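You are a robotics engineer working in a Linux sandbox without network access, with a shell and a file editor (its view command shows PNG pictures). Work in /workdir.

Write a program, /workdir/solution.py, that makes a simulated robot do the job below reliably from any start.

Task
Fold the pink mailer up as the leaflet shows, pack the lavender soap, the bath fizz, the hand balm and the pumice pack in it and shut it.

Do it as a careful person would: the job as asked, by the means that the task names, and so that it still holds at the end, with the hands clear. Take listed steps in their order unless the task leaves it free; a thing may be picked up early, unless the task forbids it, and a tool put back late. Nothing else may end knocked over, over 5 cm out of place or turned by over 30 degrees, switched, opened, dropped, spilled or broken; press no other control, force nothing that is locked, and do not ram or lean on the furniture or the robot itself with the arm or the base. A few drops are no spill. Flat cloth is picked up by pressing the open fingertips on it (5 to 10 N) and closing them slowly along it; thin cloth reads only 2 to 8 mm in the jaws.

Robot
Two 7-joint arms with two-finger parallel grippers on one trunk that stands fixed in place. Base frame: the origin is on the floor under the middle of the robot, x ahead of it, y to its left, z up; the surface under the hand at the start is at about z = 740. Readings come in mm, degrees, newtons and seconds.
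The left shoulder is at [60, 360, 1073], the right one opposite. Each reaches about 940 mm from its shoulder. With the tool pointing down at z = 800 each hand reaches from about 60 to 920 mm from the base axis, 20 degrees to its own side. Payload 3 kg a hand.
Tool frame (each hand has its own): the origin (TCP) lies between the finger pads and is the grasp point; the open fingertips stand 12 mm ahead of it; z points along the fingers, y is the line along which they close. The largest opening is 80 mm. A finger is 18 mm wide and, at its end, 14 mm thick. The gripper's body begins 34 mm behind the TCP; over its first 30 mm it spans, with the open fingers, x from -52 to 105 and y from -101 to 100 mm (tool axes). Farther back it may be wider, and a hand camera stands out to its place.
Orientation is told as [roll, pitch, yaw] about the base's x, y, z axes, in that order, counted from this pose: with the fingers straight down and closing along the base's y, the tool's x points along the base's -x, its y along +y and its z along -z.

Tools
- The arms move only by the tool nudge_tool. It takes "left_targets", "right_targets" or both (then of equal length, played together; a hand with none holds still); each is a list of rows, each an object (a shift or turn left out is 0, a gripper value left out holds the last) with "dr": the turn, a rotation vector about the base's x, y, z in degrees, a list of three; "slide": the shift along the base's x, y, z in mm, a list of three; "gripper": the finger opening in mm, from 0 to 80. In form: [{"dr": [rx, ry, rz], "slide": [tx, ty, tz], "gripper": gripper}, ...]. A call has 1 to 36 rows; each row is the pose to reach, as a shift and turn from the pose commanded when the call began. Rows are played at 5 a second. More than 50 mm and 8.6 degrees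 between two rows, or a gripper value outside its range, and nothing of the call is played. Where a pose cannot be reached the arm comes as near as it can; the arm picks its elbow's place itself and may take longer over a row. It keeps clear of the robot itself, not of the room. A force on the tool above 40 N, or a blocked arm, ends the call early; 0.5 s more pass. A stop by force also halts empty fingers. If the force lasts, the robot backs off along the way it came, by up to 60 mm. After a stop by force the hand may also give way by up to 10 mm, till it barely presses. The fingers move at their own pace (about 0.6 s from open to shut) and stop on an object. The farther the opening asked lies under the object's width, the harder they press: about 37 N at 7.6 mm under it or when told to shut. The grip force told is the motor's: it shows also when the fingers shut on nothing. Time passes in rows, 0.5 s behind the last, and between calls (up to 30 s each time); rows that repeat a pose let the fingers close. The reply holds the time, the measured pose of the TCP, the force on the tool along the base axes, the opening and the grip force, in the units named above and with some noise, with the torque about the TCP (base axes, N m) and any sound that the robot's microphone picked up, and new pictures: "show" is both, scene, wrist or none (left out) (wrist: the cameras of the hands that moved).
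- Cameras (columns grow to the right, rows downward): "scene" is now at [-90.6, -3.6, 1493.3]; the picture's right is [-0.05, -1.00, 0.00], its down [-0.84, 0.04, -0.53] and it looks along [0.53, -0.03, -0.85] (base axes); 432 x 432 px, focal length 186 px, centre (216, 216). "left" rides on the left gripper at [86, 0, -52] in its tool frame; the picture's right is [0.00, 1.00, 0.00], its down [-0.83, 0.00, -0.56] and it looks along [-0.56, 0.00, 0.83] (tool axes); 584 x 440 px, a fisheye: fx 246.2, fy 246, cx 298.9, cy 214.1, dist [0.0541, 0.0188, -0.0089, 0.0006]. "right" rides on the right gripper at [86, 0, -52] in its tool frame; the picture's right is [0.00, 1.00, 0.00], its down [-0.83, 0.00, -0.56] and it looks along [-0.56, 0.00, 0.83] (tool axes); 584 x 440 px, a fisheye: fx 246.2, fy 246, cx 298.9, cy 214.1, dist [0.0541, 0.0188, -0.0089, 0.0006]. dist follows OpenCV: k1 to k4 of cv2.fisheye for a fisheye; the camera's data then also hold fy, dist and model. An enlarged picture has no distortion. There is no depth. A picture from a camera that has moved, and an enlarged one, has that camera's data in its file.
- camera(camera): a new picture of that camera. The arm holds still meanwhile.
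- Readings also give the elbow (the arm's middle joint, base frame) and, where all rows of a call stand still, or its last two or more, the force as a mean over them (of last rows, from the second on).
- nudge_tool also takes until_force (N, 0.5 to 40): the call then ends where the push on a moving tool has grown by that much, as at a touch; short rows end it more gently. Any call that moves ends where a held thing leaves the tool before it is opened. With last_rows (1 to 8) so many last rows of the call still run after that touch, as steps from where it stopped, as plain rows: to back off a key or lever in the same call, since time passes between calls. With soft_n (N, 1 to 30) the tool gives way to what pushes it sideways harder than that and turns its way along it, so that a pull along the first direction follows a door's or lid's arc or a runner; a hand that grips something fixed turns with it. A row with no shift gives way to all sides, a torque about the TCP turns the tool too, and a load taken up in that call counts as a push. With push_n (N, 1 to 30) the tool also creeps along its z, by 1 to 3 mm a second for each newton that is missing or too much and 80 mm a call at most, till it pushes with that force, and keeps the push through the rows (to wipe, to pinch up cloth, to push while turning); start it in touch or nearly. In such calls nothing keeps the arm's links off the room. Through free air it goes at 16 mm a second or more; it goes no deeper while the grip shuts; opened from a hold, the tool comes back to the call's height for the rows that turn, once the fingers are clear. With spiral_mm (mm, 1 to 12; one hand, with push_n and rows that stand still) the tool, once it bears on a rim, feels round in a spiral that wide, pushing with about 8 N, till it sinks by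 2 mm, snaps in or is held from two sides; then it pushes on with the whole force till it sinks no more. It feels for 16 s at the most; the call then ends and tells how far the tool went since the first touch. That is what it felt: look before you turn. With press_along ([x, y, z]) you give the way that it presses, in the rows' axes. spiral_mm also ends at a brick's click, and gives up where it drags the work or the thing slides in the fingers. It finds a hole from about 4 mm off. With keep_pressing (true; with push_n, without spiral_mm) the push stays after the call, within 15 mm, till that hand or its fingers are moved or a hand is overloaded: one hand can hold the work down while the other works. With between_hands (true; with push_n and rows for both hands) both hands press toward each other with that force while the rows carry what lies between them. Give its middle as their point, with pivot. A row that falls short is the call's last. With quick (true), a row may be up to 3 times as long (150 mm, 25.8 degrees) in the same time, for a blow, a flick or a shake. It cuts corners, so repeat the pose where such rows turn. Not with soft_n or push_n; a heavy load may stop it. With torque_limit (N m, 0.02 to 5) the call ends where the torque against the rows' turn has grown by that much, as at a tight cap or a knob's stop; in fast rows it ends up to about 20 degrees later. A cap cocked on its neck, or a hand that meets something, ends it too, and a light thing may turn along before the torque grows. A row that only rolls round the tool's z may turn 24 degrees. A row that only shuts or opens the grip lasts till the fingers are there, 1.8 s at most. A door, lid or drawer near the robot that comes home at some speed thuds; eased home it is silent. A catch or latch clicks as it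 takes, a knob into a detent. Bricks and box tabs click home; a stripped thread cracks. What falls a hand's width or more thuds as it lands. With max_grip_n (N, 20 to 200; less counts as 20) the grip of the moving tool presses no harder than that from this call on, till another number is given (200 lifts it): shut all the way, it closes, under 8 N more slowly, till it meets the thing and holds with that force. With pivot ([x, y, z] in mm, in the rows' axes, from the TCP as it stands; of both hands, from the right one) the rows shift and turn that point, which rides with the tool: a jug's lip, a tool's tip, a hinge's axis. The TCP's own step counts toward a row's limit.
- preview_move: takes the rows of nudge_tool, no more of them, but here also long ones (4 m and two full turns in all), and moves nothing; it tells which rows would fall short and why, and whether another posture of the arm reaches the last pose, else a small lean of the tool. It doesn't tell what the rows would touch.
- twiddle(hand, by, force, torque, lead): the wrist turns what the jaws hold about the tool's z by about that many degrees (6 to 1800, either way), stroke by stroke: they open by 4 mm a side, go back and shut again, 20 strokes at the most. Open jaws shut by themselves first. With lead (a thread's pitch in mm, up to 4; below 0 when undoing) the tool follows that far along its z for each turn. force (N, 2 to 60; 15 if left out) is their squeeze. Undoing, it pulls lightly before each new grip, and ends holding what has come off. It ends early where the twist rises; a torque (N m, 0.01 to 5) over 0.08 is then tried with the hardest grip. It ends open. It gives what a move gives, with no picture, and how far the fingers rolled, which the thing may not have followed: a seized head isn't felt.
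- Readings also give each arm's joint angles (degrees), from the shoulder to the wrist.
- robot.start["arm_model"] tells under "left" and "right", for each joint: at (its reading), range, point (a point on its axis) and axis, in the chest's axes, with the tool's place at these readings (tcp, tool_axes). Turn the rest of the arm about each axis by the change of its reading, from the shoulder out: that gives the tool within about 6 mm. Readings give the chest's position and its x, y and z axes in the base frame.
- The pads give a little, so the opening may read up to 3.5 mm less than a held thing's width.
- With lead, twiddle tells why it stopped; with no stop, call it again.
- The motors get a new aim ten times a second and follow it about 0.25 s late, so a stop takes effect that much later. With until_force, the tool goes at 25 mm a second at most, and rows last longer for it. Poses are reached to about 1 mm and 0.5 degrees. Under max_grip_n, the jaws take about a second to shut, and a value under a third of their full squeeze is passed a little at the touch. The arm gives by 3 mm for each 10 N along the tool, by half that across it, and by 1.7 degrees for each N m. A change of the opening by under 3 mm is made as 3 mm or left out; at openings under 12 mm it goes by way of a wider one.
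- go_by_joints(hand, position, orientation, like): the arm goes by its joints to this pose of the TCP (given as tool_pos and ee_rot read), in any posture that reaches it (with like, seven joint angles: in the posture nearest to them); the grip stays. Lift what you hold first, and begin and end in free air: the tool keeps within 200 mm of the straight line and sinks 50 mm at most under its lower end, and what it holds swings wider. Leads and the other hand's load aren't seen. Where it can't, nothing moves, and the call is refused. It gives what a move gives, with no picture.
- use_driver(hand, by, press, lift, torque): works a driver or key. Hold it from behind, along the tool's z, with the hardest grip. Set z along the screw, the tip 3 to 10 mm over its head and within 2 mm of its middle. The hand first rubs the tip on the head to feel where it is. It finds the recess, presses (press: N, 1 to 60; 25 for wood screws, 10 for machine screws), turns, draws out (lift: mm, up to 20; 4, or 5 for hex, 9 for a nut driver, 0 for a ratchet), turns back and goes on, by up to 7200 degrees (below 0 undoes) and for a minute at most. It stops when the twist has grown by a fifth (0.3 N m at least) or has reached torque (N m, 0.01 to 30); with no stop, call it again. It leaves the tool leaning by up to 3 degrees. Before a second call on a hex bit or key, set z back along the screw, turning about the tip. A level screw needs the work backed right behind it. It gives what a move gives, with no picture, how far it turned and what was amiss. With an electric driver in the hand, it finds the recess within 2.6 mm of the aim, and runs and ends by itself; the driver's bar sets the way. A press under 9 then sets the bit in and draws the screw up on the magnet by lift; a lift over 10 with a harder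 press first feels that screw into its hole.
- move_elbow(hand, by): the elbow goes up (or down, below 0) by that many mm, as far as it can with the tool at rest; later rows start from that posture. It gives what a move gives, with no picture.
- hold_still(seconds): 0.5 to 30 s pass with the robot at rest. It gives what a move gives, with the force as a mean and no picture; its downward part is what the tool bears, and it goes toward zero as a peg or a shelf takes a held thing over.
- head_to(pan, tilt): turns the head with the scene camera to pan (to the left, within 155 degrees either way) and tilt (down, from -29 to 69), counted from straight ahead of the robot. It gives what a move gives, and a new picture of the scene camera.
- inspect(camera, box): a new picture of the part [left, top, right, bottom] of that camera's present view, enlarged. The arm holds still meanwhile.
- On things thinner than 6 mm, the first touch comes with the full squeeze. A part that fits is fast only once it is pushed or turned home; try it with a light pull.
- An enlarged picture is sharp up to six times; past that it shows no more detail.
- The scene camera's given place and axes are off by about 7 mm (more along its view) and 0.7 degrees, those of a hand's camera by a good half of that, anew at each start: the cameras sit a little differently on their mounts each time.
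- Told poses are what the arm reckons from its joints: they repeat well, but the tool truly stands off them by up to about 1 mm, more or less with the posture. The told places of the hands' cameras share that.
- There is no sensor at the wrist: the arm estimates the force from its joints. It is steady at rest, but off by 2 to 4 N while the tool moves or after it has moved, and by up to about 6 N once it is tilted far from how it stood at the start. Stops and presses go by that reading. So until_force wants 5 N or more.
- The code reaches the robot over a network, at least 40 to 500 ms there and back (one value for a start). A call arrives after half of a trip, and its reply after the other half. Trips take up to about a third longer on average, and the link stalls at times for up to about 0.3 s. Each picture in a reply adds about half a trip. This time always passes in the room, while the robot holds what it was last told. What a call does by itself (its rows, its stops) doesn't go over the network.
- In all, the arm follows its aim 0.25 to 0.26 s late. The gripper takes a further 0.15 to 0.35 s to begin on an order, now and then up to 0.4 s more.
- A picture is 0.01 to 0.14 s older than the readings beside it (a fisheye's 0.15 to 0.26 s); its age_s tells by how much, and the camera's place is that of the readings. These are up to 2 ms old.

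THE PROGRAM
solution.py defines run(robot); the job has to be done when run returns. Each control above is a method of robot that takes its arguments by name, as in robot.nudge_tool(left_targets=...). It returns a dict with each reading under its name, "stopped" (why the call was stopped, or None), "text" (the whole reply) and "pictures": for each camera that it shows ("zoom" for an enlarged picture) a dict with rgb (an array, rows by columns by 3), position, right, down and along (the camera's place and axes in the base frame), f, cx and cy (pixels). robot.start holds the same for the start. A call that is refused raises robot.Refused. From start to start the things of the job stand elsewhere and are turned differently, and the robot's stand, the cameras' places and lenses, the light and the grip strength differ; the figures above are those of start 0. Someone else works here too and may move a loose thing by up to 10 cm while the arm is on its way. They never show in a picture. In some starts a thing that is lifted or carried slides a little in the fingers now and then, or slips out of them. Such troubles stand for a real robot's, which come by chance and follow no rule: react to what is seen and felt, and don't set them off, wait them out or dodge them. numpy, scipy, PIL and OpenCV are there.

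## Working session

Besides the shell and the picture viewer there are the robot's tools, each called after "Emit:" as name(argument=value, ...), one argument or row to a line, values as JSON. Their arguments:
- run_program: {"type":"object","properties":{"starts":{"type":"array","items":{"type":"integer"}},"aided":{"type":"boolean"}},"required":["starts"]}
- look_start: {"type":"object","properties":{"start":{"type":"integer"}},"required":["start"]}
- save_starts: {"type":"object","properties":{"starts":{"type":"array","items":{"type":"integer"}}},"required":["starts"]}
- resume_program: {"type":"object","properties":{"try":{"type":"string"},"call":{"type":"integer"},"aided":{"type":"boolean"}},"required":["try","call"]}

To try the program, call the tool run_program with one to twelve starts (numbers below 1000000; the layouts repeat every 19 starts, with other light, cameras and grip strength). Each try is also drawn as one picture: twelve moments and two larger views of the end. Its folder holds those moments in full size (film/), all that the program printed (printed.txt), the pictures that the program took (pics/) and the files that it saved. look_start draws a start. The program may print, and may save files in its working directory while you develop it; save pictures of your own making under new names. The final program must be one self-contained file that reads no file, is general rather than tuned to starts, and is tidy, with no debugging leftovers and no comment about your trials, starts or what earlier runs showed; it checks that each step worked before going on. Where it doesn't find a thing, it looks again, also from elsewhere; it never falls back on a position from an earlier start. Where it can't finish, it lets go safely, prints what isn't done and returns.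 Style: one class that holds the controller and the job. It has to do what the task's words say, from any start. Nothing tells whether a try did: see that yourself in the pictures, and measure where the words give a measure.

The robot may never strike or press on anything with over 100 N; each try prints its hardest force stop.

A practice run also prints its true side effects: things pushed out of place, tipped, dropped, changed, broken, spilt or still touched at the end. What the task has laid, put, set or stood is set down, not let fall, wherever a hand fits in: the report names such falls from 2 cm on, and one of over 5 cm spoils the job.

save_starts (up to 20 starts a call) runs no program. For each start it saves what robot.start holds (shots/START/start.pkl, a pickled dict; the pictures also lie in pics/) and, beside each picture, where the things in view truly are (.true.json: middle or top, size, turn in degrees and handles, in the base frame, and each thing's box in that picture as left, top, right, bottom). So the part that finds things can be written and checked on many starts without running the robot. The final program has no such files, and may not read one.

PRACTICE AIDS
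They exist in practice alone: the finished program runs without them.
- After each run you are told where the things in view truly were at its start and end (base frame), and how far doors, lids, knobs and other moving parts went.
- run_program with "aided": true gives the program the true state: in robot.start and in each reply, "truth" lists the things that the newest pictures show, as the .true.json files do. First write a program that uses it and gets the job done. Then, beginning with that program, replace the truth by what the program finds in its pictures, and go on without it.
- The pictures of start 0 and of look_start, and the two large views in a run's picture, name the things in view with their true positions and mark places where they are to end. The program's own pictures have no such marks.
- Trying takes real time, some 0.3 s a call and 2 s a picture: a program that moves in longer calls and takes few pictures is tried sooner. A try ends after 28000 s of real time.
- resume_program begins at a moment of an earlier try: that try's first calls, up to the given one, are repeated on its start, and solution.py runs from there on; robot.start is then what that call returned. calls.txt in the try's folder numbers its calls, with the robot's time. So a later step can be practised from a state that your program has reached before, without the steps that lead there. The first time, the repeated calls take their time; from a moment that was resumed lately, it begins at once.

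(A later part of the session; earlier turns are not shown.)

```bash
cd /workdir; cat src/d_job.py
```

```text
    # The gifts

    def best_grip(self, name, quarters=range(4)):
        """Of the ways to take a gift, the clearest of the leaflet and the other gifts: merit, yaw, width."""
        x, y, yaw = self.gifts[name]
        side, grips = 1 if y > 0 else -1, []
        for quarter in quarters:
            angle, width = wrap(yaw + 90 * quarter + 50 * side) - 50 * side, GIFTS[name][1 - quarter % 2]
            M = on_table(x, y, angle)
            body = moved(M, [(-115, 0, 0), (55, 0, 0), *itertools.product((-28, 28), (-103, 103), (0,))])
            fingers = moved(M, list(itertools.product((-9, 9), (-width / 2 - 26, width / 2 + 26), (0,))))
            gaps = [(np.abs(moved(np.linalg.inv(on_table(*place)), fingers)[:, :2]) - np.divide(GIFTS[other][:2], 2))
                    .max(1).min() for other, place in self.gifts.items() if other != name]
            if -170 < angle * side < 72:
                clearance = min(self.room(body).min(), 15) + 3 * min([3, *gaps])
                strain = abs(angle + 20 * side) / 40 + max(300 - elbow_room(x, y, angle)[1], 0)
                grips.append((clearance - strain - 14 * (quarter % 2), angle, width))
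        return max(grips)

    def pick(self, name, quarters, offset=0):
        """Lifts a gift a little, held this far from its middle toward the camera; returns hand, yaw and width."""
        hand = 'left' if self.gifts[name][1] > 0 else 'right'
        _, yaw, width = self.best_grip(name, quarters)
        x, y, lie = self.gifts.pop(name)
        lean, _ = elbow_room(x, y, yaw)
        self.play({hand: [(upright(min(x, 600), y, 130, yaw, lean), min(width + 20, 80)), upright(x, y, 90, yaw, lean)]})
        found = self.spot([self.snap(hand)], name)
        need(found is not None and np.linalg.norm(found[:2] - (x, y)) < 25, f'the {name} is no longer there')
        twist = wrap(2 * (found[2] - lie)) / 2
        need(abs(twist) < 15, f'the {name} has been turned')
        yaw += twist
        taking = upright(*found[:2] - offset * np.array([cos(yaw), sin(yaw)]), 7 + abs(lean) / 15, yaw, lean)
        self.play({hand: [frame(25 * UP) @ taking]})
        need(not self.play({hand: [taking]}, step=5, until_force=10), 'the fingers met something')
        need(abs(self.grip(hand, 0, force=20) - width) < 5, f'the {name} is not between the fingers')
        self.picked_at[hand] = taking
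        self.rise(hand, 28)
        return hand, yaw, width

    def release(self, hand, by):
        del self.picked_at[hand]
        self.grip(hand, min(self.reply[hand + '_width'] + by, 80))

    def set_aside(self, name):
        """Moves a gift well to the side, where it lies lengthwise and within easy reach."""
        hand, yaw, width = self.pick(name, range(4))
        spots = [(x, 470 * SIDE[hand]) for x in (520, 615, 425, 710) if x > self.edge + 60]
        x, y = max(spots, key=lambda spot: min([92, *(np.linalg.norm(gift[:2] - spot) for gift in self.gifts.values())]))
        start, spin = self.picked_at[hand], (0 if width == GIFTS[name][1] else -90 * SIDE[hand]) - yaw
        a, b, _ = moved(start, (0, 0, 12))

        def carried(x, y, lift, spin):
            return frame((x - a, y - b, lift)) @ about((a, b, 0), UP, spin) @ start

        self.play({hand: [carried(min(a, x + 50), (b + y) / 2, 28, spin / 2),
                          *(carried(x, y, lift, spin) for lift in (28, 8, 0))]})
        self.release(hand, 18)
        self.rise(hand, 83)
        self.gifts[name] = np.array([x, y, 0.])

    def clear_table(self):
        """Gets the gifts out of the way of the card and the hands."""
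        self.find_gifts(*GIFTS)
        waiting = [name for name, (x, y, _) in self.gifts.items()
                   if x < 410 or abs(y) < 400 or abs(y - self.place[1]) < 320]
        while waiting:
            name = max(waiting, key=lambda name: min(self.best_grip(name)[0], 18))
            waiting.remove(name)
            self.set_aside(name)
        self.home()
        self.look(learn=True)

    def packed(self, name):
        """Whether the last look saw this gift inside the box."""
        inside = plane(np.arange(-85, 86, 3), np.arange(-45, 46, 3), GIFT_HEIGHT * (1 + SLOTS[name][1]))
        inside = moved(on_table(*self.place), inside)
        area = max(sample(self.coloured(view, name), project(view, inside)).sum() * 9 for view in self.views)
        return area > .25 * GIFTS[name][0] * GIFTS[name][1]

    def pack(self, name):
        if name not in self.gifts:
            if self.packed(name):
                return
            self.find_gifts(name)
        if elbow_room(*self.gifts[name])[0]:
            self.set_aside(name)
        hand, *_ = self.pick(name, (0, 2), offset=9)
        self.mirror(SIDE[hand])
        x, height = SLOTS[name][0] * self.sign, (16, 29)[SLOTS[name][1]]
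        self.move(hand, *map(pointing, [(-250, -25, 35), (-150, -22, 36), (-140, -20, 78), (x, -14, 78), (x, -5, height + 14)]))
        self.move(hand, pointing((x, -4, height)), step=5, until_force=8)
        self.release(hand, 7)
        self.move(hand, *map(pointing, [(x, -6, height + 15), (x, -20, 85), (-200, -25, 110)]))
        self.home(hand)
        self.look()
        need(self.packed(name), f'the {name} is not in the box')

    # The flat card

    def take_stock(self):
        self.home()
        self.scene = self.view('scene', self.robot.head_to(pan=0, tilt=52)['pictures']['scene'])
        self.survey()
        self.look(learn=True)
        self.stand(LOOKOUTS[1])
        self.glance(learn=True)
        self.home()

    def route(self):
        """The mirror sign and the places by which the card gets before the robot, its lid to one side."""
        rim = np.array([(sign * x, y, 0) for sign in (1, -1) for x, y in (
            (224, 9), (221, 47), (160, 150), (143, 92), (137, 188), (84, 245), (66, 263), (20, 263),
            (143, -92), (118, -106), (50, -109))])
        best = -np.inf
        for sign, nearer, dx, dy, early in itertools.product(
                (1, -1), (0, 20, 40, 55), (0, -30, -60, -90, 30), (0, -60, 60), (0, -.3, .3, -.5)):
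            spin = wrap(90 - 90 * sign - self.place[2])
            if abs(spin) > 125:
                continue
            goal = np.array([max(self.edge + 135, 455) - nearer, -70 * sign, self.place[2] + spin])
            middle = (self.place + goal) / 2 + (dx, dy, early * spin)
            path = np.r_[np.linspace(self.place, middle, 7), np.linspace(middle, goal, 7)[1:]]
            x, y, yaw = path[1:].T[..., None]
            xs, ys = x + cos(yaw) * rim[:, 0] - sin(yaw) * rim[:, 1], y + sin(yaw) * rim[:, 0] + cos(yaw) * rim[:, 1]
            clear = np.minimum(np.minimum(self.room(np.stack([xs, ys], -1)), xs - 160).min(1), 30)
            support = min((x - 45 * sin(yaw) - self.edge).min(), 80)
            detour = abs(dx) + abs(dy) + 100 * abs(early) + nearer
            merit = clear.min() + clear.mean() + .5 * support - .15 * abs(spin) - .03 * detour
            if merit > best:
                best, chosen = merit, (sign, path)
        return chosen

    def lay_out(self):
        """Slides the card round with a fingertip in each of the notches beside the lid."""
        sign, path = self.route()
        way = 1 if sin(path[[0, -1], 2].mean()) > 0 else -1
        floor = dict.fromkeys(SIDE, 0)

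        def notches(*stations):
            paths = {hand: [] for hand in SIDE}
            for hand, (place, height, gap) in itertools.product(SIDE, stations):
                M, end = on_table(*place), way * SIDE[hand]
                normals = np.array([[.502 * end, .865], [.839 * end, -.544]])
                tip = np.linalg.solve(normals, np.add((151.2, 30.3), gap) + np.abs(normals @ M[:2, :2].T) @ (9, 14))
                paths[hand].append((upright(*moved(M, (*tip, 0))[:2], floor[hand] + height), 0))
            return paths

        self.play(notches((path[0], 100, 8)))
        self.glance(learn=True)
        path += np.linspace(self.place - path[0], 0, len(path))
        self.play(notches((path[0], 30, 8), (path[0], 7, 8)))
        for hand in SIDE:
            floor[hand] = min(self.touch(hand), 1.8)
            self.rise(hand, 1.5)
        self.play(notches((path[0], 1.3, 8), (path[0], 1.3, 1.5)), step=3)
        self.play(notches(*((place, 1.3, 1.5) for place in path[1:])), step=11)
        self.play(notches((path[-1], 1.5, 5), (path[-1], 20, 8), (path[-1], 60, 8)))
        self.place = path[-1]
        self.home()
        self.look(learn=True)
        self.mirror(sign)
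        need((np.abs(self.place - path[-1]) < (25, 30, 8)).all(), 'the card did not follow the fingers')

    # The walls

    def prise_front(self):
        """Tips the base up by the card's front edge to get a finger under the front wall, and lays it down again."""
        def flank(y, z, tilt):
            return pointing((-28, y, z), (0, sin(tilt), -cos(tilt)), -X_AXIS, (0, 14, 12))

        def edge(angle, out=0):
            radius = np.interp(angle, (0, 25, 58), (156, 153, 143)) + out
            height = radius * sin(angle)
            return flank(51.6 - radius * cos(angle), floor + height, min(1.8 * height, 20 + .45 * height, 52))

        def beneath(angle):
            return leaning(-28, 51.6 - 134 * cos(angle), 134 * sin(angle), min(55, 25 + .9 * angle))

        holder, worker = self.holder, self.worker
        self.together({holder: [(self.pressing(190, 170), 80)], worker: [(leaning(-28, -130, 170, 10), 0)]})
        self.glance(learn=not self.folds)
        self.expect('front', 45, 50)
        self.expect('back', 20, 25)
        self.together({holder: [self.pressing(70, 90), self.pressing(70, 14)],
                       worker: [flank(-140, 90, 3), flank(-118, 8, 0)]})
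        floor = min(self.touch(worker), 1.8) - .1
        self.rise(worker, 1.5)
        self.touch(holder)
        self.rise(holder, -7)
        self.move(worker, flank(-114, floor + 1, 0), flank(-113, floor, 0), edge(0), edge(0), step=4)
        self.move(worker, *map(edge, np.r_[0:5.1:.5, 6:28.1:1.5, 31:59:3]), step=8)
        self.move(worker, *(edge(angle, .4 * (58 - angle)) for angle in range(53, 22, -5)), flank(-150, 70, 30))
        self.slip(5)
        self.move(worker, leaning(-28, -150, 70, 20), leaning(-28, -130, 27, 35), leaning(-28, -82, 27, 35))
        self.move(worker, *map(beneath, range(15, 56, 5)))
        self.move(worker, *map(beneath, range(50, 19, -5)))
        self.move(holder, self.pressing(70, 14), self.pressing(70, 50), self.pressing(3, 60), step=10)
        self.slip(3)
        self.together({holder: [self.pressing(4, 20), self.pressing(5, -1)],
                       worker: [self.behind_front(50, 44), self.behind_front(45, 44)]}, step=4)
        self.slip(-2)

    @staticmethod
    def pressing(y, z):
        return leaning(-10, y, z, 26, -1, (0, 0, 12))

    @staticmethod
    def behind_front(angle, radius=47):
        return leaning(-28, -51.6 - radius * cos(angle) - HALF * sin(angle), HALF + radius * sin(angle) - HALF * cos(angle), 38)

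    def pin_front(self):
        """Folds the front wall far over, and pins the card to the table by it."""
        self.move(self.worker, *map(self.behind_front, [*range(45, 136, 10), 139]), step=12)
        self.rise(self.worker, -22, step=2, until_force=14)
        need(self.tip_height(self.worker) > 18, 'the front wall did not come up')
        self.rise(self.worker, -8, step=3)
        self.move(self.holder, self.pressing(14, 20), self.pressing(60, 100), self.pressing(200, 130))
        self.slip(2)

    def raise_back(self):
        """Lifts the lid from beneath, and folds the back wall far over."""
        def finger(y, z, tilt):
            return leaning(-15, y, z, tilt, -1)

        def behind(angle):
            radius, tilt = np.interp(angle, (85, 131), (49, 53)), np.interp(angle, (85, 131), (38, 36))
            return finger(51.6 + radius * cos(angle) + HALF * sin(angle), HALF + radius * sin(angle) - HALF * cos(angle), tilt)

        hand = self.holder
        self.expect('back', 50, 45)
        self.expect('lid', -5, 15)
        self.move(hand, (finger(300, 138, 30), 0), finger(295, 50, 38), finger(240, 50, 40))
        self.move(hand, finger(222, 96, 50), finger(190, 142, 56), finger(160, 170, 60), finger(124, 186, 62), step=15)
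        self.move(hand, finger(100, 112, 52), finger(84, 58, 40), behind(85), step=15)
        self.move(hand, *map(behind, (92, 100, 108, 116, 122, 127, 131)))
        self.rise(hand, -22, step=2, until_force=14)
        self.rise(hand, -12, step=3)
        self.wait(5)
        self.move(hand, *map(behind, range(130, 69, -10)), finger(130, 70, 45), finger(220, 120, 30))

    def raise_walls(self):
        need(self.folds.get('back', 0) < 45, 'the back wall is in the way')
        self.prise_front()
        self.pin_front()
        self.raise_back()
        self.move(self.worker, *map(self.behind_front, range(140, 69, -10)),
                  leaning(-28, -110, 100, 20), leaning(0, -210, 170, 10))
        self.slip(15)
        self.home()
        self.look()
        need(self.folds['front'] > 70 and self.folds['back'] > 65, 'the walls do not stand')

    def take_front(self):
        if self.held != 'front wall':
            angle = min(self.folds['front'], 87)
            self.move(self.holder, (frame(-25 * Y_AXIS) @ on_front(250, angle, -110), 34),
                      frame(-15 * Y_AXIS) @ on_front(125, angle), on_front(70, angle), on_front(27, angle))
            self.pinch(self.holder, 'front wall')

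    def free_front(self):
        self.grip(self.holder, 36)
        self.held = None
        self.move(self.holder, on_front(115))

    def turn_round(self):
        """Carries the mailer by its front wall to the middle of the table, its lid away from the robot."""
        behind, spin = self.room([(680, y) for y in (-110, 0, 110)]).min(), wrap(-90 - self.place[2])
        goal = np.array([min(max(470, self.edge + 90), 470 + behind), 0, self.place[2] + spin])
        self.stand(LOOKOUTS[2], [self.worker])
        self.take_front()
        stations = [(self.place, 47), (self.place + .7 * spin * UP, 47), (goal, 47), (goal, 34), (goal, 26)]
        self.play({self.holder: [on_table(*place) @ self.mirrored(on_front(height)) for place, height in stations]})
        self.place = goal
        self.expect('front', 88, 6)
        self.expect('back', self.folds['back'], 10)
        self.home(self.worker)
        self.glance()
        need((np.abs(self.place - goal) < (15, 15, 8)).all(), 'the mailer did not come along')

    # The sides

    def check_ear(self, name):
        self.glance()
        need(self.folds[name] > 60 or self.seen(name) < .4, f'the {name[:-1]} has sprung back')
        self.expect(name, 85, 6)

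    def fold_front_ear(self):
        hand = self.worker
        if not self.held:
            self.take_front()
            self.glance()
        self.expect('front ear' + self.end, 60, 50)
        self.move(hand, (one_finger(131, -80, 150), 80), one_finger(131, -80, 22))
        self.move(hand, *ear_sweep(-1, 22, 0, [*((angle, 36) for angle in range(0, 106, 15)),
                                               (120, 30), (135, 26), (150, 28), (160, 35), (166, 43)]), step=12)
        self.move(hand, *ear_sweep(-1, 22, 0, [(angle, 38) for angle in range(155, 70, -20)]),
                  one_finger(135, -25, 22), one_finger(150, -25, 100), step=25)
        self.check_ear('front ear' + self.end)

    def fold_back_ear(self, steady):
        """Hooks the ear out from under the wing with the hand lying low, then folds it far over."""
        def low(x, y, z, gap):
            return pointing((x, y - gap / 2, z), (-cos(30), 0, -sin(30)), UP), gap

        hand = self.worker
        steady()
        self.expect('back ear' + self.end, 60, 50)
        self.move(hand, low(200, 62, 70, 80), low(190, 62, 26, 80), low(130, 62, 26, 80))
        self.move(hand, low(128, 42, 26, 80), low(120, 25, 26, 60), low(106, 19, 26, 44), low(92, 18, 26, 40), step=12)
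        self.move(hand, low(135, 18, 26, 40), low(190, 18, 70, 40), one_finger(150, 10, 120, 10))
        self.move(hand, (one_finger(146, 18, 90, 20), 80), one_finger(146, 22, 26, 20))
        self.move(hand, *ear_sweep(1, 26, 20, [(55, 34), (75, 33), (90, 32), (105, 31), (120, 31), (135, 32), (150, 34)]), step=12)
        self.wait(3)
        self.move(hand, *ear_sweep(1, 26, 20, [(angle, 33) for angle in (130, 110, 90, 72)]),
                  one_finger(135, 18, 26, 20), one_finger(150, 10, 100, 20), step=25)
        self.check_ear('back ear' + self.end)

    def take_lid(self):
        back, lid = self.folds['back'], self.folds['lid']
        self.move(self.holder, (on_front(190, x=-150), 56), *(on_lid(back, lid, out) for out in (70, 15, 0)))
        self.pinch(self.holder, 'lid')

    def steady_lid(self):
        """Holds the lid, and the back wall with it, upright."""
        if self.held == 'front wall':
            self.free_front()
            self.glance()
        if not self.held:
            self.take_lid()
            self.move(self.holder, on_lid(90, 5), on_lid(90, 5), on_lid(90, 5, down=3), on_lid(90, -4, down=3), step=15)
            self.expect('back', 90, 6)
            self.expect('lid', -3, 6)
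            self.glance()

    def free_lid(self):
        self.move(self.holder, on_lid(90, -1))
        self.grip(self.holder, 56)
        self.held = None
        self.move(self.holder, on_lid(90, -1, 70), on_front(195, x=-190))

    def lift_side(self, pivot, tip):
        """Tips the mailer about its far end, so that a finger gets under the side flap, and raises that."""
        holder, worker, held = self.holder, self.worker, self.local(self.aim[self.holder])

        def tipped(angle):
            return frame(.4 * angle * UP) @ about((-pivot, 0, 0), Y_AXIS, -angle) @ held

        self.together({holder: [tipped(tip)] * 2, worker: [at_side(250, 120, 45), at_side(240, 54, 45)]})
        self.move(worker, at_side(196, 54, 45))
        self.together({holder: [tipped(10), tipped(5), held],
                       worker: [at_side(196, 57, 45), at_side(190, 62, 45), at_side(178, 66, 42)]}, step=15)
        self.move(worker, at_side(149, 88, 25), at_side(116, 97, 8), at_side(100, 96, 0, 26), at_side(82, 92, 0, 50), step=14)
        self.move(worker, at_side(55, 76, 0, 50), at_side(55, 46, 0, 50, 0), step=14)

    def latch_side(self):
        """Rolls the inner wall down, pinches it to the outer one and presses till its tab clicks home."""
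        def astride(x, z, gap=0):
            return pointing((x, -10, z)), gap

        hand, self.clicks = self.worker, 0
        self.move(hand, at_side(62, 31, 0, 40, 0), at_side(74, 22, 0, 27, 0), step=7)
        self.move(hand, astride(93, 15, 26), astride(93, 15.5, 10), astride(94, 16.5), *[astride(95, 17.5)] * 2,
                  step=3, max_grip_n=200)
        for depth in (7, 6, 5, 5):
            self.move(hand, astride(95, 17.5), *[astride(95, depth)] * 3, step=2.5, max_grip_n=20)
            self.move(hand, *[astride(95, depth, 16)] * 3)
            self.move(hand, *[astride(95, 9, 16)] * 2, step=2.5)
            if self.clicks and self.tip_height(hand) < 15.6:
                break
            self.move(hand, astride(95, 17, 16), astride(95, 17), *[astride(95, 18)] * 3, step=4, max_grip_n=200)
        self.move(hand, astride(95, 17, 30), astride(95, 25, 30), astride(95, 75, 30), pointing((100, -25, 110)))
        for name in ('front ear', 'back ear', 'outer', 'top', 'inner'):
            self.expect(name + self.end, 90)

    def check_side(self):
        """A side that isn't latched springs open, and shows pink beyond the box's end."""
        self.expect('front', 88, 6)
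        self.expect('back', 90, 6)
        self.expect('lid', -2, 8)
        self.home()
        self.look()
        beyond = moved(on_table(*self.place), plane(self.sign * np.arange(114, 126, 2), np.arange(-30, 10, 4), 20))
        need(sample(self.views[0]['pink'], project(self.views[0], beyond)).mean() < .3, 'the side has sprung open')

    def first_side(self):
        self.steady_lid()
        self.lift_side(143, 15)
        self.move(self.holder, on_lid(90, 4), on_lid(90, 4, down=2))
        self.latch_side()
        self.free_lid()
        self.check_side()
        self.mirror(-self.sign)

    def second_side(self):
        self.take_front()
        self.lift_side(100, 17)
        self.latch_side()
        self.free_front()
        self.check_side()

    # The lid

    def squeeze_wing(self, opening):
        """Sweeps a wing round with the rear finger, and squeezes it against the lid."""
        hand, squeezing = self.worker, about((86.9, 51.6, 0), UP, 4) @ on_wing(58, 51.6)
        self.expect('wing' + self.end, 65, 60)
        self.move(hand, (on_wing(200, 107.6, 150), 44), on_wing(150, 107.6), on_wing(115, 107.6))
        self.move(hand, on_wing(115, 59.6), on_wing(104, 49.6), on_wing(88, 48.6), on_wing(58, 48.6), step=14)
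        self.move(hand, (on_wing(58, 48.6), 24), (squeezing, opening), squeezing, squeezing)

    def free_wing(self):
        self.move(self.worker, (on_wing(58, 48.6), 44), *(on_wing(x, 46.6) for x in (60, 80, 104)),
                  on_wing(150, 46.6, 130), on_wing(190, 46.6, 190))

    def bend_tuck(self):
        def behind(angle):
            y, z = 51.6 - 42 * sin(angle) + HALF * cos(angle), 159.1 + 42 * cos(angle) + HALF * sin(angle)
            return pointing((-10, y + 9 * np.clip(5 * cos(angle), -1, 1), z))

        hand = self.holder
        self.expect('tuck', 40, 40)
        self.move(hand, (pointing((-150, 40, 250)), 0), pointing((-10, 85, 245)), pointing((-10, 75, 200)))
        self.move(hand, *map(behind, [*range(0, 106, 15), 112]), step=15)
        self.move(hand, *map(behind, (95, 75, 55)), pointing((-10, 25, 240)))

    def fold_flaps(self):
        """Creases the wings and the tuck; the first wing, kept in the grip, steadies the lid meanwhile."""
        self.mirror(1)
        self.take_lid()
        self.move(self.holder, on_lid(90, 0))
        self.squeeze_wing(0)
        self.free_lid()
        self.mirror(-1)
        self.squeeze_wing(8)
        self.wait(2)
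        self.free_wing()
        self.mirror(1)
        self.bend_tuck()
        self.free_wing()
        self.home()
        self.look()
        need(min(self.folds['wing+'], self.folds['wing-']) > 80 and self.folds['tuck'] > 35, 'the flaps have sprung back')

    def tuck_in(self):
        """Leads the lid down with one finger and curls the tuck in with the other; the second hand backs the box."""
        def curling(lid, tuck, tilt, gap, radius=30, lift=0):
            slope = lid + tuck
            y = 51.6 - 99.7 * sin(lid) - radius * sin(slope) + HALF * cos(slope)
            z = 59.2 + 99.7 * cos(lid) + radius * cos(slope) + HALF * sin(slope) + lift
            z += 14 * cos(slope) / sin(slope) if slope < 90 + tilt else 0
            return pointing((-30, y, z), (0, sin(tilt), -cos(tilt)), -X_AXIS, (0, -gap / 2, 12)), gap

        def backing(y, z=48, x=10, tilt=38):
            return leaning(x, y, z, tilt, -1, (-9, 0, 12)), 80

        hand, backer = self.holder, self.worker
        self.expect('lid', 45, 50)
        self.expect('tuck', 65, 30)
        self.together({hand: [curling(-3, 54, 0, 60, 20, 50), curling(-3, 54, 0, 60, 20, 10)],
                       backer: [backing(70, 200, 260, 10), backing(75, 110, 230)]})
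        self.move(hand, curling(-3, 54, 0, 60, 20), curling(5, 66, 0, 60, 24), curling(13, 76, 0, 60, 28), step=8)
        self.move(hand, curling(22, 85, 0, 56), curling(30, 92, 0, 50), step=8)
        self.move(hand, curling(38, 96, 8, 42), step=8)
        self.move(backer, backing(75, 52, 150), backing(70, 50), backing(58), backing(51), step=25)
        self.move(hand, curling(45, 104, 10, 40), curling(51, 115, 12, 38, 32), step=5)
        self.move(hand, curling(58, 115, 19, 38, 32), curling(62, 113, 23, 38, 32), step=5)
        self.move(hand, curling(68, 107, 29, 40, 29), step=5)
        self.move(backer, backing(70, 50), backing(85, 70, 200), step=25)

    def shut(self):
        def on_top(lid, tilt, down=0):
            y, z = 51.6 - 76 * sin(lid) + HALF * cos(lid), 59.2 + 76 * cos(lid) + HALF * sin(lid) - down
            return pointing((-30, y, z), (0, sin(tilt), -cos(tilt)), -X_AXIS, (0, 29, 12)), 58

        self.mirror(1)
        hand = self.holder
        if self.folds['lid'] < 66:
            need(self.folds['lid'] < 20, 'the tuck is outside the box')
            self.tuck_in()
        else:
            self.move(hand, on_top(68, 28, -80))
        self.move(hand, on_top(68, 28), on_top(68, 28), on_top(74, 20), on_top(81, 10), on_top(87, 0), step=6, until_force=25)
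        self.move(hand, on_top(90, 0, 8), step=2, until_force=20)
        self.wait(3)
        pressed_to = self.tip_height(hand)
        self.rise(hand, 60, step=10)
        self.home()
        self.expect('lid', 70, 25)
        self.look()
        need(pressed_to < 60.5 and self.folds['lid'] > 76, 'the lid is not down')

    # The whole job

    def insist(self, what, step):
        """Tries a step a few times. Each step starts and ends with the mailer freshly seen."""
        for attempt in range(4):
            try:
                if attempt and self.place.any():
                    self.look()
                step()
                return True
            except (RuntimeError, self.robot.Refused) as trouble:
                print(f'Could not {what}: {trouble}')
                self.let_go()
        return False

    def steps_of_job(self):
        return [('find the mailer', self.take_stock),
                ('put the gifts aside', self.clear_table),
                ('lay the card out', self.lay_out),
                ('raise the front and back walls', self.raise_walls),
                ('turn the mailer round', self.turn_round),
                ('fold in the first front ear', self.fold_front_ear),
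                ('fold in the first back ear', partial(self.fold_back_ear, self.steady_lid)),
                ('fold up the first side', self.first_side),
                ('fold in the second front ear', self.fold_front_ear),
                ('fold in the second back ear', partial(self.fold_back_ear, self.take_front)),
                ('fold up the second side', self.second_side),
                *((f'pack the {name}', partial(self.pack, name)) for name in GIFTS),
                ('crease the wings and the tuck', self.fold_flaps),
                ('shut the lid', self.shut)]

    def run(self):
        steps = self.steps_of_job()
        while steps and self.insist(*steps[0]):
            del steps[0]
        print('Not done: ' + '; '.join(what for what, _ in steps) if steps else 'The mailer is folded, packed and shut.')


def run(robot):
    MailerPacker(robot).run()
```

```bash
cd /workdir; cat src/z_dev.py; ls dev runs | head -250 | tr '\n' ' '; nproc; free -g
```

```text
# ---- development only ----
import pickle, sys, base64, time
TN={'front wall':'front','back wall':'back','lid':'lid','tuck flap':'tuck'}
for a_,b_ in (('left','-'),('right','+')):
    TN.update({a_+' outer wall':'outer'+b_,a_+' wall top':'top'+b_,a_+' inner wall':'inner'+b_,a_+' front ear':'front ear'+b_,a_+' back ear':'back ear'+b_,a_+' lid wing':'wing'+b_})
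SHORT={n:(''.join(w[0] for w in n.split())+n[-1] if ' ' in n else n[:2]+n[-1] if n[-1] in '+-' else n[:2]) for n in NAMES}
def true_state(t):
    folds={TN[k]:v['now'] for k,v in t.items() if k in TN}; m=t.get('pink mailer')
    if m is None: return None,folds
    c=np.array(m['centre'][:2],float); yaws=[]
    for n,a in (('front wall',0),('back wall',0),('lid',0),('left outer wall',90),('right outer wall',90)):
        if n in t: ax=t[n]['axis']; yaws.append((np.degrees(np.arctan2(ax[1],ax[0]))+a-m['yaw']+90)%180-90)
    yaw=m['yaw']+(np.clip(np.mean(yaws),-.5,.5) if yaws else 0); R=turn(UP,yaw)[:2,:2]; cs=[c]
    for n,p in {'back wall':(0,51.6),'front wall':(0,-51.6),'left outer wall':(-98.3,0),'right outer wall':(98.3,0)}.items():
        if n in t: cs.append(t[n]['pivot'][:2]-R@p)
    return np.array([*np.mean(cs,0),yaw]),folds
def ints(v): return '['+' '.join('%.0f'%x for x in v)+']'
class Proxy:
    def __init__(s,robot): s.r=robot; s.start=robot.start; s.Refused=robot.Refused; s.calls=0; s.truth={}; s.pics=[]; s.t=0; s.notes=[]
    def __getattr__(s,n):
        def call(**k):
            s.calls+=1; r=getattr(s.r,n)(**k); t={x['name'].replace('pink mailer ',''):x for x in r.get('truth',[])}
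            if n in('camera','inspect','head_to'): s.truth.update(t); s.pics+=[(k.get('camera','scene'),p) for p in r['pictures'].values()]
            else: s.truth=t; s.pics=[]; s.t=r.get('time',s.t)
            if n=='go_by_joints': log('  tidied',k['hand'],ints(r[k['hand']+'_joint angles']))
            return r
        return call
LOG=open('log.txt','w',buffering=1)
def log(*a): print(*a,file=LOG)
def both(*a): log(*a); sys.stdout.write(' '.join(map(str,a))+'\n')
def packed_pics(pics): return [(c,dict(p,rgb=cv2.imencode('.png',p['rgb'])[1])) for c,p in pics]
STATE=('mounts','trust','beige','gifts','place','folds','doubt','sign','held','edge','leaflet')
HELP=True; RESUME=None
class Dev(MailerPacker):
    n=0
    def where(s):
        f=sys._getframe(2)
        while f.f_code.co_name in('send','play','together','move','rise','grip','pinch','stand','fit','look','glance','touch','release','<lambda>'): f=f.f_back
        return '%s:%d'%(f.f_code.co_name,f.f_lineno)
    def state(s): return pickle.loads(pickle.dumps({k:getattr(s,k) for k in STATE if hasattr(s,k)}))
    def send(s,rows,options):
        try: return super().send(rows,options)
        finally:
            tp,tf=true_state(s.robot.truth); R=turn(UP,s.place[2]); out='%3d t%.0f %s'%(s.robot.calls,s.robot.t,s.where())
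            for h in rows:
                tip=moved(s.local(s.pose(h)),(0,0,12)); out+=' %s[%.0f %.0f %.1f] F%s w%.0f'%(h[0].upper(),*tip,ints(R.T@s.reply[h+'_wrist_force']*[s.sign,1,1]),s.reply[h+'_width'])
                q=s.reply[h+'_joint angles']
                if abs(q[2])>70: out+=' q3=%.0f'%q[2]
            if tp is not None:
                m=s.robot.truth['pink mailer']; out+=' box'+ints([*(R.T[:2,:2]@(tp-s.place)[:2]*[s.sign,1]),m['centre'][2]-741,wrap(tp[2]-s.place[2])*s.sign])
            out+=' '+' '.join('%s%.0f'%(SHORT[k]+'=',v) for k,v in tf.items() if abs(v)>2.5 and not(abs(v-90)<2.5 and k[-1] in'+-' and 'wing' not in k))
            note=[l for l in s.reply['text'].split('\n') if not l.startswith(('time','left_','right_','chest','head pan','left joints allow','right joints allow','stops so far'))]
            note=' | '.join(note); log(out,'TOUCH' if 'as was asked' in note else ('NOTE '+note[:260] if note else ''))
            if note and 'as was asked' not in note and note!='heard: click': log('    q',ints(s.reply['left_joint angles']),ints(s.reply['right_joint angles']))
    def fit(s,reach,least,learn):
        prior=s.state(); s.robot.pics=[]; t0=time.process_time(); ok=super().fit(reach,least,learn); tp,tf=true_state(s.robot.truth); s.n+=1; w=s.where()
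        pickle.dump(dict(prior=prior,args=(reach,least,learn),truth=s.robot.truth,pics=packed_pics(s.robot.pics),where=w),open('f%02d_%s.pkl'%(s.n,w.split(':')[0]),'wb'))
        out='# f%02d %s ok=%d seen %.2f n%d cpu%.1f at%s'%(s.n,w,ok,s.seen(),len(s.hits),time.process_time()-t0,ints(s.place)); bad=not ok
        if tp is not None:
            e=s.place-tp; e[2]=wrap(e[2]); out+=' err[%.1f %.1f %.1f]'%tuple(e); bad|=(np.abs(e)>((9,9,3) if learn else (5,5,3))).any()
        out+=' '+' '.join('%s=%.0f/%s(%.1f)'%(SHORT[k],s.folds[k],'%.0f'%tf[k] if k in tf else '?',s.seen(k)) for k in prior['doubt'])
        wrong=[k for k in prior['doubt'] if k in tf and abs(tf[k]-s.folds[k])>12 and 'ear' not in k]
        if HELP and tp is not None and (bad or wrong) and (ok or s.place.any()) and np.linalg.norm((tp-prior['place'])[:2])<reach*1.5:
            s.place=s.place-e; s.folds.update({k:tf[k] for k in prior['doubt'] if k in tf}); s.doubt={k:min(d,6) for k,d in s.doubt.items()}; ok=True; both(out,'HELPED')
        else: log(out)
        return ok
    def spot(s,views,name):
        g=super().spot(views,name); t=s.robot.truth.get(name)
        log('  spot',name,None if g is None else ints(g),'' if t is None else 'true'+ints([*t['centre'],t['yaw'],t.get('tilt',0)]))
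        return g
    def packed(s,name):
        ok=super().packed(name); t=s.robot.truth.get(name); tp,_=true_state(s.robot.truth)
        log('  packed',name,ok,'' if t is None or tp is None else ints([*moved(np.linalg.inv(on_table(*tp)),t['centre']),(t['yaw']-tp[2])%180-90,t.get('tilt',0)])); return ok
    def survey(s):
        super().survey(); log('edge',s.edge,'leaflet',ints(s.leaflet.ravel()))
    def route(s):
        r=super().route(); log('route',r[0],ints(r[1][0]),ints(r[1][6]),ints(r[1][-1])); return r
    def insist(s,what,step):
        k=[w for w,_ in MailerPacker.steps_of_job(s)].index(what); pickle.dump(dict(s.state(),step=k,call=s.robot.calls),open('s%02d.pkl'%k,'wb'))
        log('== %d %s call %d t=%.0f'%(k,what,s.robot.calls,s.robot.t))
        def logged():
            try: step()
            except Exception as e: log('!! FAILED',what,repr(e)); raise
        return super().insist(what,logged)
    def steps_of_job(s):
        steps=super().steps_of_job()
        if RESUME:
            st=pickle.loads(base64.b64decode(RESUME)); s.__dict__.update({k:st[k] for k in STATE if k in st}); s.mirror(s.sign); s.scene=s.snap('scene'); steps=steps[st['step']:]
        return steps[:LAST] if not RESUME else steps
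LAST=99
def run(robot):
    p=Proxy(robot); Dev(p).run(); log('== end call %d t=%.0f'%(p.calls,p.t)); print('t=%.0f'%p.t)
dev: arm.py cal.pkl col.py e1.py e2.py e3.py e4.py e5.py e6.py e7.py e8.py final.py frames.json job.py job_053.py lib0.py mock.py p0.py p2.py p3.py r.py r_053.py sheet.py src_061 t1.py t1b.py t2.py t3.py t4.py t5.py tail.py top.py v1.py v2.py v3.py vt.py  runs: 002_start1 003_start0 004_start11 005_start11 006_start11 007_start11 008_start11 009_start11 010_start11 011_start11 012_start11 013_start11 014_start11 015_start11 016_start11 017_start11 018_start11 019_start11 020_start11 021_start11 022_start11 023_start11 024_start11 025_start11 026_start11 027_start11 028_start11 029_start11 030_start11 031_start11 032_start11 033_start11 034_start11 035_start11 036_start11 037_start11 038_start11 039_start0 039_start1 039_start2 039_start3 040_start11 041_start11 042_start11 043_start11 044_start11 045_start11 046_start11 047_start11 048_start11 049_start11 050_start11 051_start11 052_start11 053_start11 054_start11 055_start0 055_start1 055_start10 055_start13 055_start18 055_start2 055_start5 055_start8 056_start11 057_start11 058_start11 059_start11 060_start11 061_start0 061_start1 061_start10 061_start13 061_start14 061_start16 061_start18 061_start2 061_start3 061_start4 061_start5 061_start8 062_start5 063_start5 064_start5 065_start5 066_start5 067_start5 068_start5 069_start0 069_start1 069_start13 069_start14 069_start16 069_start2 069_start3 069_start5 069_start6 069_start7 069_start8 069_start9 070_start3 071_start3 072_start3 073_start3 074_start3 2
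               total        used        free      shared  buff/cache   available
Mem:               3           0           3           0           0           3
Swap:              0           0           0
```

```bash
cd /workdir; sed -n '/== 3 /,$p' runs/069_start3/log.txt | cut -c1-230 | head -60; echo; sed -n '/== 3 /,/== 5/p' runs/069_start0/log.txt | cut -c1-200
```

```text
== 3 raise the front and back walls call 66 t=97
 67 t102 prise_front:884 L[-10 190 169.8] F[-1 2 2] w80 R[-28 -137 167.5] F[-1 1 0] w0 box[-1 0 1 0]  
# f06 prise_front:885 ok=1 seen 0.85 n601 cpu0.2 at[478 -67 -2] err[0.9 -0.2 -0.1] 
 71 t107 prise_front:888 L[-10 68 14.7] F[-0 -1 1] w80 R[-29 -132 7.7] F[-1 1 0] w0 box[-1 0 1 0]  
 72 t109 prise_front:890 R[-28 -132 0.7] F[-1 1 -0] w0 box[-1 0 1 0]  TOUCH
 73 t110 prise_front:891 R[-28 -132 1.9] F[-1 0 -1] w0 box[-1 0 1 0]  
 74 t112 prise_front:892 L[-9 71 7.7] F[-1 1 1] w80 box[-1 0 0 0]  TOUCH
 75 t113 prise_front:893 L[-9 70 7.4] F[-5 2 17] w80 box[-1 0 1 0]  
 76 t115 prise_front:894 R[-29 -121 0.9] F[-1 -5 0] w0 box[-1 0 1 0]  
 77 t123 prise_front:895 R[-28 -40 107.9] F[-1 -0 0] w0 box[0 22 41 0] ba=52 fr=8 ou-=3 
 78 t124 prise_front:895 R[-28 -34 111.4] F[2 -2 -1] w0 box[0 24 43 -0] ba=54 fr=8 ou-=3 
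 79 t127 prise_front:896 R[-29 -163 63.4] F[0 2 -1] w0 box[0 4 18 0] ba=20 fr=4 ou-=3 ou+=3 
 80 t131 prise_front:898 R[-28 -88 22.0] F[2 -0 -0] w0 box[0 -1 19 0] ba=20 fr=4 ou-=3 
 81 t134 prise_front:899 R[-29 -29 103.7] F[1 -1 -1] w0 box[0 19 44 -0] ba=56 fr=4 ou-=3 
 82 t136 prise_front:900 R[-28 -80 40.4] F[1 -0 -0] w0 box[0 0 23 0] ba=25 fr=4 
 83 t139 prise_front:901 L[-11 2 59.5] F[0 2 1] w80 box[-2 1 23 -0] fr=4 ba=25 
 84 t143 prise_front:903 L[-10 1 7.8] F[-2 -1 21] w80 R[-29 -89 26.0] F[1 -1 -5] w0 box[-1 -4 1 -1] fr=48 ba=15 
 85 t145 pin_front:917 R[-27 -79 38.3] F[2 -1 0] w0 box[-1 7 2 -2] fr=53 ba=17 NOTE stopped in row 5 (left hand): the force on the tool passed its limit at 40 N (the readings are from after the stop); the commanded pose is now the
    q [43 36 4 120 72 17 -115] [-51 51 51 149 -46 -0 -53]
 86 t146 pin_front:917 L[-9 6 8.9] F[-1 4 6] w80 box[-2 7 2 -3] fr=51 ba=17 NOTE stopped in row 4 (left hand): the force on the tool passed its limit at 40 N (the readings are from after the stop); the commanded pose is now the me
    q [43 36 4 120 72 17 -115] [-51 51 51 149 -46 -0 -53]
!! FAILED raise the front and back walls RuntimeError('stopped in row 4 (left hand): the force on the tool passed its limit at 40 N (the readings are from after the stop); the commanded pose is now the measured one')
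 87 t148 let_go:431 R[-28 -81 37.8] F[-1 1 -1] w16 box[0 9 2 -1] fr=49 ba=17 
 88 t149 let_go:432 R[-28 -114 80.9] F[0 2 -0] w16 box[-0 8 1 -1] ba=16 fr=31 
 89 t151 let_go:433 R[-28 -140 239.6] F[1 1 -1] w16 q3=101 box[0 8 1 -1] ba=16 fr=30 
 90 t154 home:414 R[-40 -269 279.6] F[0 2 0] w16 q3=140 box[1 9 0 -1] ba=17 fr=30 
  tidied right [5 -29 0 154 -0 55 5]
 92 t160 let_go:431 L[-9 5 7.6] F[-1 1 3] w80 box[2 9 0 -1] ba=17 fr=30 
 93 t162 let_go:432 L[-9 29 56.9] F[0 1 -2] w80 box[1 12 16 -1] ba=18 fr=30 
 94 t164 let_go:433 L[-10 55 240.2] F[1 1 -0] w80 box[1 12 16 -1] fr=30 ba=18 
 95 t167 home:414 L[-61 389 278.7] F[-1 1 1] w80 box[1 12 16 -1] fr=30 
# f07 insist:1203 ok=0 seen 0.21 n590 cpu0.5 at[478 -61 -2] err[-1.8 -12.4 0.9] fr=45/30(0.3) ba=20/?(0.0) HELPED
 99 t172 prise_front:884 L[-10 189 168.7] F[1 1 2] w80 R[-28 -138 167.8] F[-1 0 1] w0 box[0 -1 16 -0] fr=30 ba=18 
# f08 prise_front:885 ok=0 seen 0.17 n550 cpu0.2 at[480 -49 -3] err[-0.1 0.9 0.0] fr=30/30(0.4) ba=20/18(0.0) HELPED
103 t177 prise_front:888 L[-10 70 12.2] F[-0 2 -1] w80 R[-28 -132 7.7] F[-0 2 -2] w0 box[1 -1 8 -0] ba=17 fr=29 
104 t180 prise_front:890 R[-27 -132 0.7] F[-1 1 -0] w0 box[1 -1 6 -0] ba=16 fr=28 TOUCH
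105 t180 prise_front:891 R[-27 -132 1.7] F[0 2 -1] w0 box[1 -1 6 -0] ba=16 fr=28 
106 t182 prise_front:892 L[-10 70 8.2] F[-0 1 2] w80 box[1 -1 7 -0] ba=8 fr=26 TOUCH
107 t183 prise_front:893 L[-10 70 7.2] F[-5 5 18] w80 box[1 -1 7 -0] ba=7 fr=26 
108 t185 prise_front:894 R[-29 -119 0.9] F[-1 -3 2] w0 box[1 -1 3 -0] ba=3 fr=39 
109 t193 prise_front:895 R[-28 -40 107.8] F[1 -2 2] w0 q3=73 box[1 11 34 -0] ba=40 fr=47 ou-=3 
110 t194 prise_front:895 R[-28 -34 111.4] F[3 -2 -0] w0 q3=73 box[1 13 36 0] ba=42 fr=49 ou-=3 
111 t197 prise_front:896 R[-28 -162 63.5] F[-0 1 -1] w0 box[1 1 15 0] ba=16 fr=31 ou-=3 ou+=3 
112 t201 prise_front:898 R[-28 -88 22.3] F[1 1 0] w0 box[1 -4 15 0] ba=16 fr=31 ou-=3 
113 t204 prise_front:899 R[-28 -30 103.5] F[2 -1 -1] w0 box[1 12 40 -0] ba=49 fr=37 ou-=3 
114 t206 prise_front:900 R[-29 -80 40.2] F[1 1 -0] w0 box[2 -4 17 0] ba=18 fr=31 ou-=3 
115 t209 prise_front:901 L[-10 2 59.2] F[-0 0 -0] w80 box[1 -2 17 0] fr=31 ba=18 
116 t213 prise_front:903 L[-9 3 7.4] F[-5 -1 20] w80 R[-29 -89 26.6] F[2 -0 -2] w0 box[2 -7 0 -0] fr=53 ba=13 
117 t216 pin_front:917 R[-28 -28 33.5] F[1 1 3] w0 box[2 -3 0 -0] fr=133 ba=13 NOTE stopped in row 11 (left hand): the force on the tool passed its limit at 40 N (the readings are from after the stop); the commanded pose is now th
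    q [50 35 -5 121 79 22 -121] [-34 49 49 147 -22 -9 -63]
118 t218 pin_front:917 L[-9 6 7.3] F[0 -0 20] w80 box[2 -3 0 -0] fr=133 ba=13 
119 t219 pin_front:917 R[-27 -25 29.3] F[0 -4 6] w0 box[2 -3 0 -0] fr=140 ba=13 fe-=-8 fe+=-8 
120 t221 pin_front:918 R[-27 -23 29.3] F[-1 -2 5] w0 box[2 -2 0 -0] fr=140 ba=13 fe-=-11 fe+=-11 TOUCH
121 t222 pin_front:920 R[-27 -22 26.8] F[-1 1 20] w0 box[2 -2 0 -0] fr=143 ba=13 fe-=-18 fe+=-18 
122 t225 pin_front:921 L[-10 200 129.8] F[0 -0 1] w80 box[3 -1 0 -0] fr=145 fe-=-18 ba=13 fe+=-18 
123 t227 raise_back:936 L[-13 253 45.5] F[0 21 2] w0 box[4 -8 0 -1] fr=146 fe-=-20 ba=13 fe+=-20 
124 t230 raise_back:937 L[-14 127 180.3] F[-1 5 2] w0 box[4 -9 0 -1] fr=148 tu=8 fe-=-27 ba=38 li=36 fe+=-27 
125 t234 raise_back:938 L[-13 71 47.4] F[-1 18 10] w0 box[5 -10 0 -2] fr=148 li=117 ba=30 tu=-4 fe-=-28 
126 t235 raise_back:939 L[-9 60 52.0] F[2 6 2] w0 box[6 -18 0 -4] li=112 fr=145 ba=34 tu=-5 fe-=-23 NOTE stopped in row 5 (left hand): the force on the tool passed its limit at 45 N (the readings are from after the stop); the comm
    q [46 26 -9 130 89 32 -136] [-32 49 48 146 -22 -10 -63]

== 3 raise the front and back walls call 74 t=100
 75 t104 prise_front:884 R[-11 189 169.8] F[-0 1 -0] w80 L[-28 -137 168.4] F[-2 -0 -0] w0 box[-1 1 1 -0]  
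# f06 prise_front:885 ok=1 seen 0.90 n602 cpu0.2 at[540 68 179] err[1.3 1.2 -0.1] 
 79 t109 prise_front:888 R[-11 70 13.9] F[-0 1 0] w80 L[-28 -132 8.1] F[-1 -2 0] w0 box[-1 1 1 -0]  
 80 t111 prise_front:890 L[-28 -132 0.5] F[-2 -1 0] w0 box[-1 1 1 -0]  TOUCH
 81 t112 prise_front:891 L[-28 -132 1.9] F[-2 -2 -1] w0 box[-1 1 1 -0]  
 82 t114 prise_front:892 R[-10 71 7.1] F[1 1 1] w80 box[-1 1 1 -0]  TOUCH
 83 t115 prise_front:893 R[-10 70 6.7] F[-4 3 16] w80 box[-1 1 1 -0]  
 84 t117 prise_front:894 L[-28 -121 0.5] F[-2 -7 -2] w0 box[-1 1 1 -0]  
 85 t125 prise_front:895 L[-28 -40 107.7] F[-1 -1 1] w0 box[0 23 42 0] ba=52 fr=5 ou+=3 
 86 t126 prise_front:895 L[-28 -33 110.8] F[0 -2 1] w0 box[0 25 43 -0] ba=55 fr=5 ou+=3 
 87 t128 prise_front:896 L[-28 -162 63.0] F[-1 2 0] w0 box[0 5 18 -0] ba=20 ou+=3 
 88 t132 prise_front:898 L[-28 -88 22.5] F[-1 0 -1] w0 box[-0 0 20 -0] ba=22 ou+=3 
 89 t135 prise_front:899 L[-28 -29 103.6] F[1 1 -1] w0 box[0 20 44 -0] ba=56 ou+=3 
 90 t137 prise_front:900 L[-28 -79 40.5] F[-1 1 -1] w0 box[-0 2 24 -0] ba=26 
 91 t140 prise_front:901 R[-10 3 59.7] F[1 1 -1] w80 box[-1 3 24 -0] ba=26 
 92 t145 prise_front:903 R[-9 1 8.6] F[-2 -2 20] w80 L[-28 -90 25.4] F[-1 -1 -3] w0 box[-0 -3 3 -0] fr=45 ba=18 
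 93 t148 pin_front:917 L[-27 -24 30.5] F[2 -2 3] w0 box[1 2 0 -0] fr=135 ba=15 
 94 t150 pin_front:918 L[-27 -22 27.7] F[-0 -2 4] w0 box[1 5 0 -1] fr=136 ba=16 fe+=-4 fe-=-4 TOUCH
 95 t151 pin_front:920 L[-27 -22 23.0] F[-1 0 17] w0 box[1 5 0 -1] fr=141 ba=16 fe+=-13 fe-=-13 
 96 t154 pin_front:921 R[-10 200 129.4] F[1 1 0] w80 box[1 5 0 -1] fr=142 fe+=-12 ba=17 fe-=-12 
 97 t156 raise_back:936 R[-15 246 43.9] F[-0 2 -1] w0 box[1 3 0 -1] fr=142 fe+=-12 ba=19 fe-=-12 
 98 t159 raise_back:937 R[-15 127 178.2] F[1 4 -1] w0 box[1 3 0 -1] fr=142 fe+=-12 li=9 ba=63 fe-=-12 
 99 t162 raise_back:938 R[-15 63 54.0] F[-5 5 21] w0 box[1 3 0 -1] fr=142 ba=90 li=32 fe+=-12 
100 t164 raise_back:939 R[-15 26 37.1] F[-1 10 1] w0 box[1 3 0 -1] ba=133 fr=142 li=-12 fe+=-12 
101 t166 raise_back:940 R[-14 24 35.1] F[-2 6 6] w0 box[2 3 0 -1] ba=136 fr=139 li=-17 fe+=-8 TOUCH
102 t168 raise_back:941 R[-14 21 31.2] F[-3 1 20] w0 box[2 3 0 -1] ba=141 fr=139 li=-26 fe+=-7 be+=-7 be-=-7 
104 t177 raise_back:943 R[-15 227 113.7] F[1 0 -1] w0 box[2 5 0 -1] fr=138 fe+=-6 ba=82 fe-=-6 
105 t180 raise_walls:950 L[-1 -216 166.9] F[-1 0 -2] w0 box[1 21 1 -2] ba=81 fr=85 
106 t183 home:414 L[-116 -282 277.7] F[-2 -0 -2] w0 R[-102 378 278.9] F[1 -0 0] w0 box[1 6 1 -2] fr=85 
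  tidied left [5 -29 0 153 -0 55 5]
# f07 raise_walls:954 ok=1 seen 0.87 n504 cpu0.7 at[542 40 181] err[1.4 1.4 0.1] fr=84/85(0.6) ba=79/?(0.8) li=-0/-2(0.2)
== 4 turn the mailer round call 110 t=186
111 t189 turn_round:973 L[-33 -430 260.0] F[-1 -1 -2] w0 box[-1 1 1 0] ba=81 fr=85 
112 t194 take_front:960 R[-71 -55 25.2] F[0 0 -0] w34 box[-1 1 1 0] fr=85 ba=81 
113 t195 take_front:962 R[-71 -55 25.2] F[-0 1 2] w3 box[-2 1 1 1] fr=84 ba=80 
114 t199 turn_round:976 R[-101 108 25.1] F[-3 2 12] w3 box[-48 41 1 -89] fr=90 ba=78 
115 t201 home:414 L[330 -65 280.2] F[1 -2 -1] w0 box[-2 -1 1 -0] fr=90 ba=77 
# f08 turn_round:981 ok=1 seen 0.59 n471 cpu0.2 at[497 -1 270] err[1.2 0.4 -0.2] fr=89/90(0.7) ba=75/77(0.0) li=2/-2(0.3)
== 5 fold in the first front ear call 118 t=201
```

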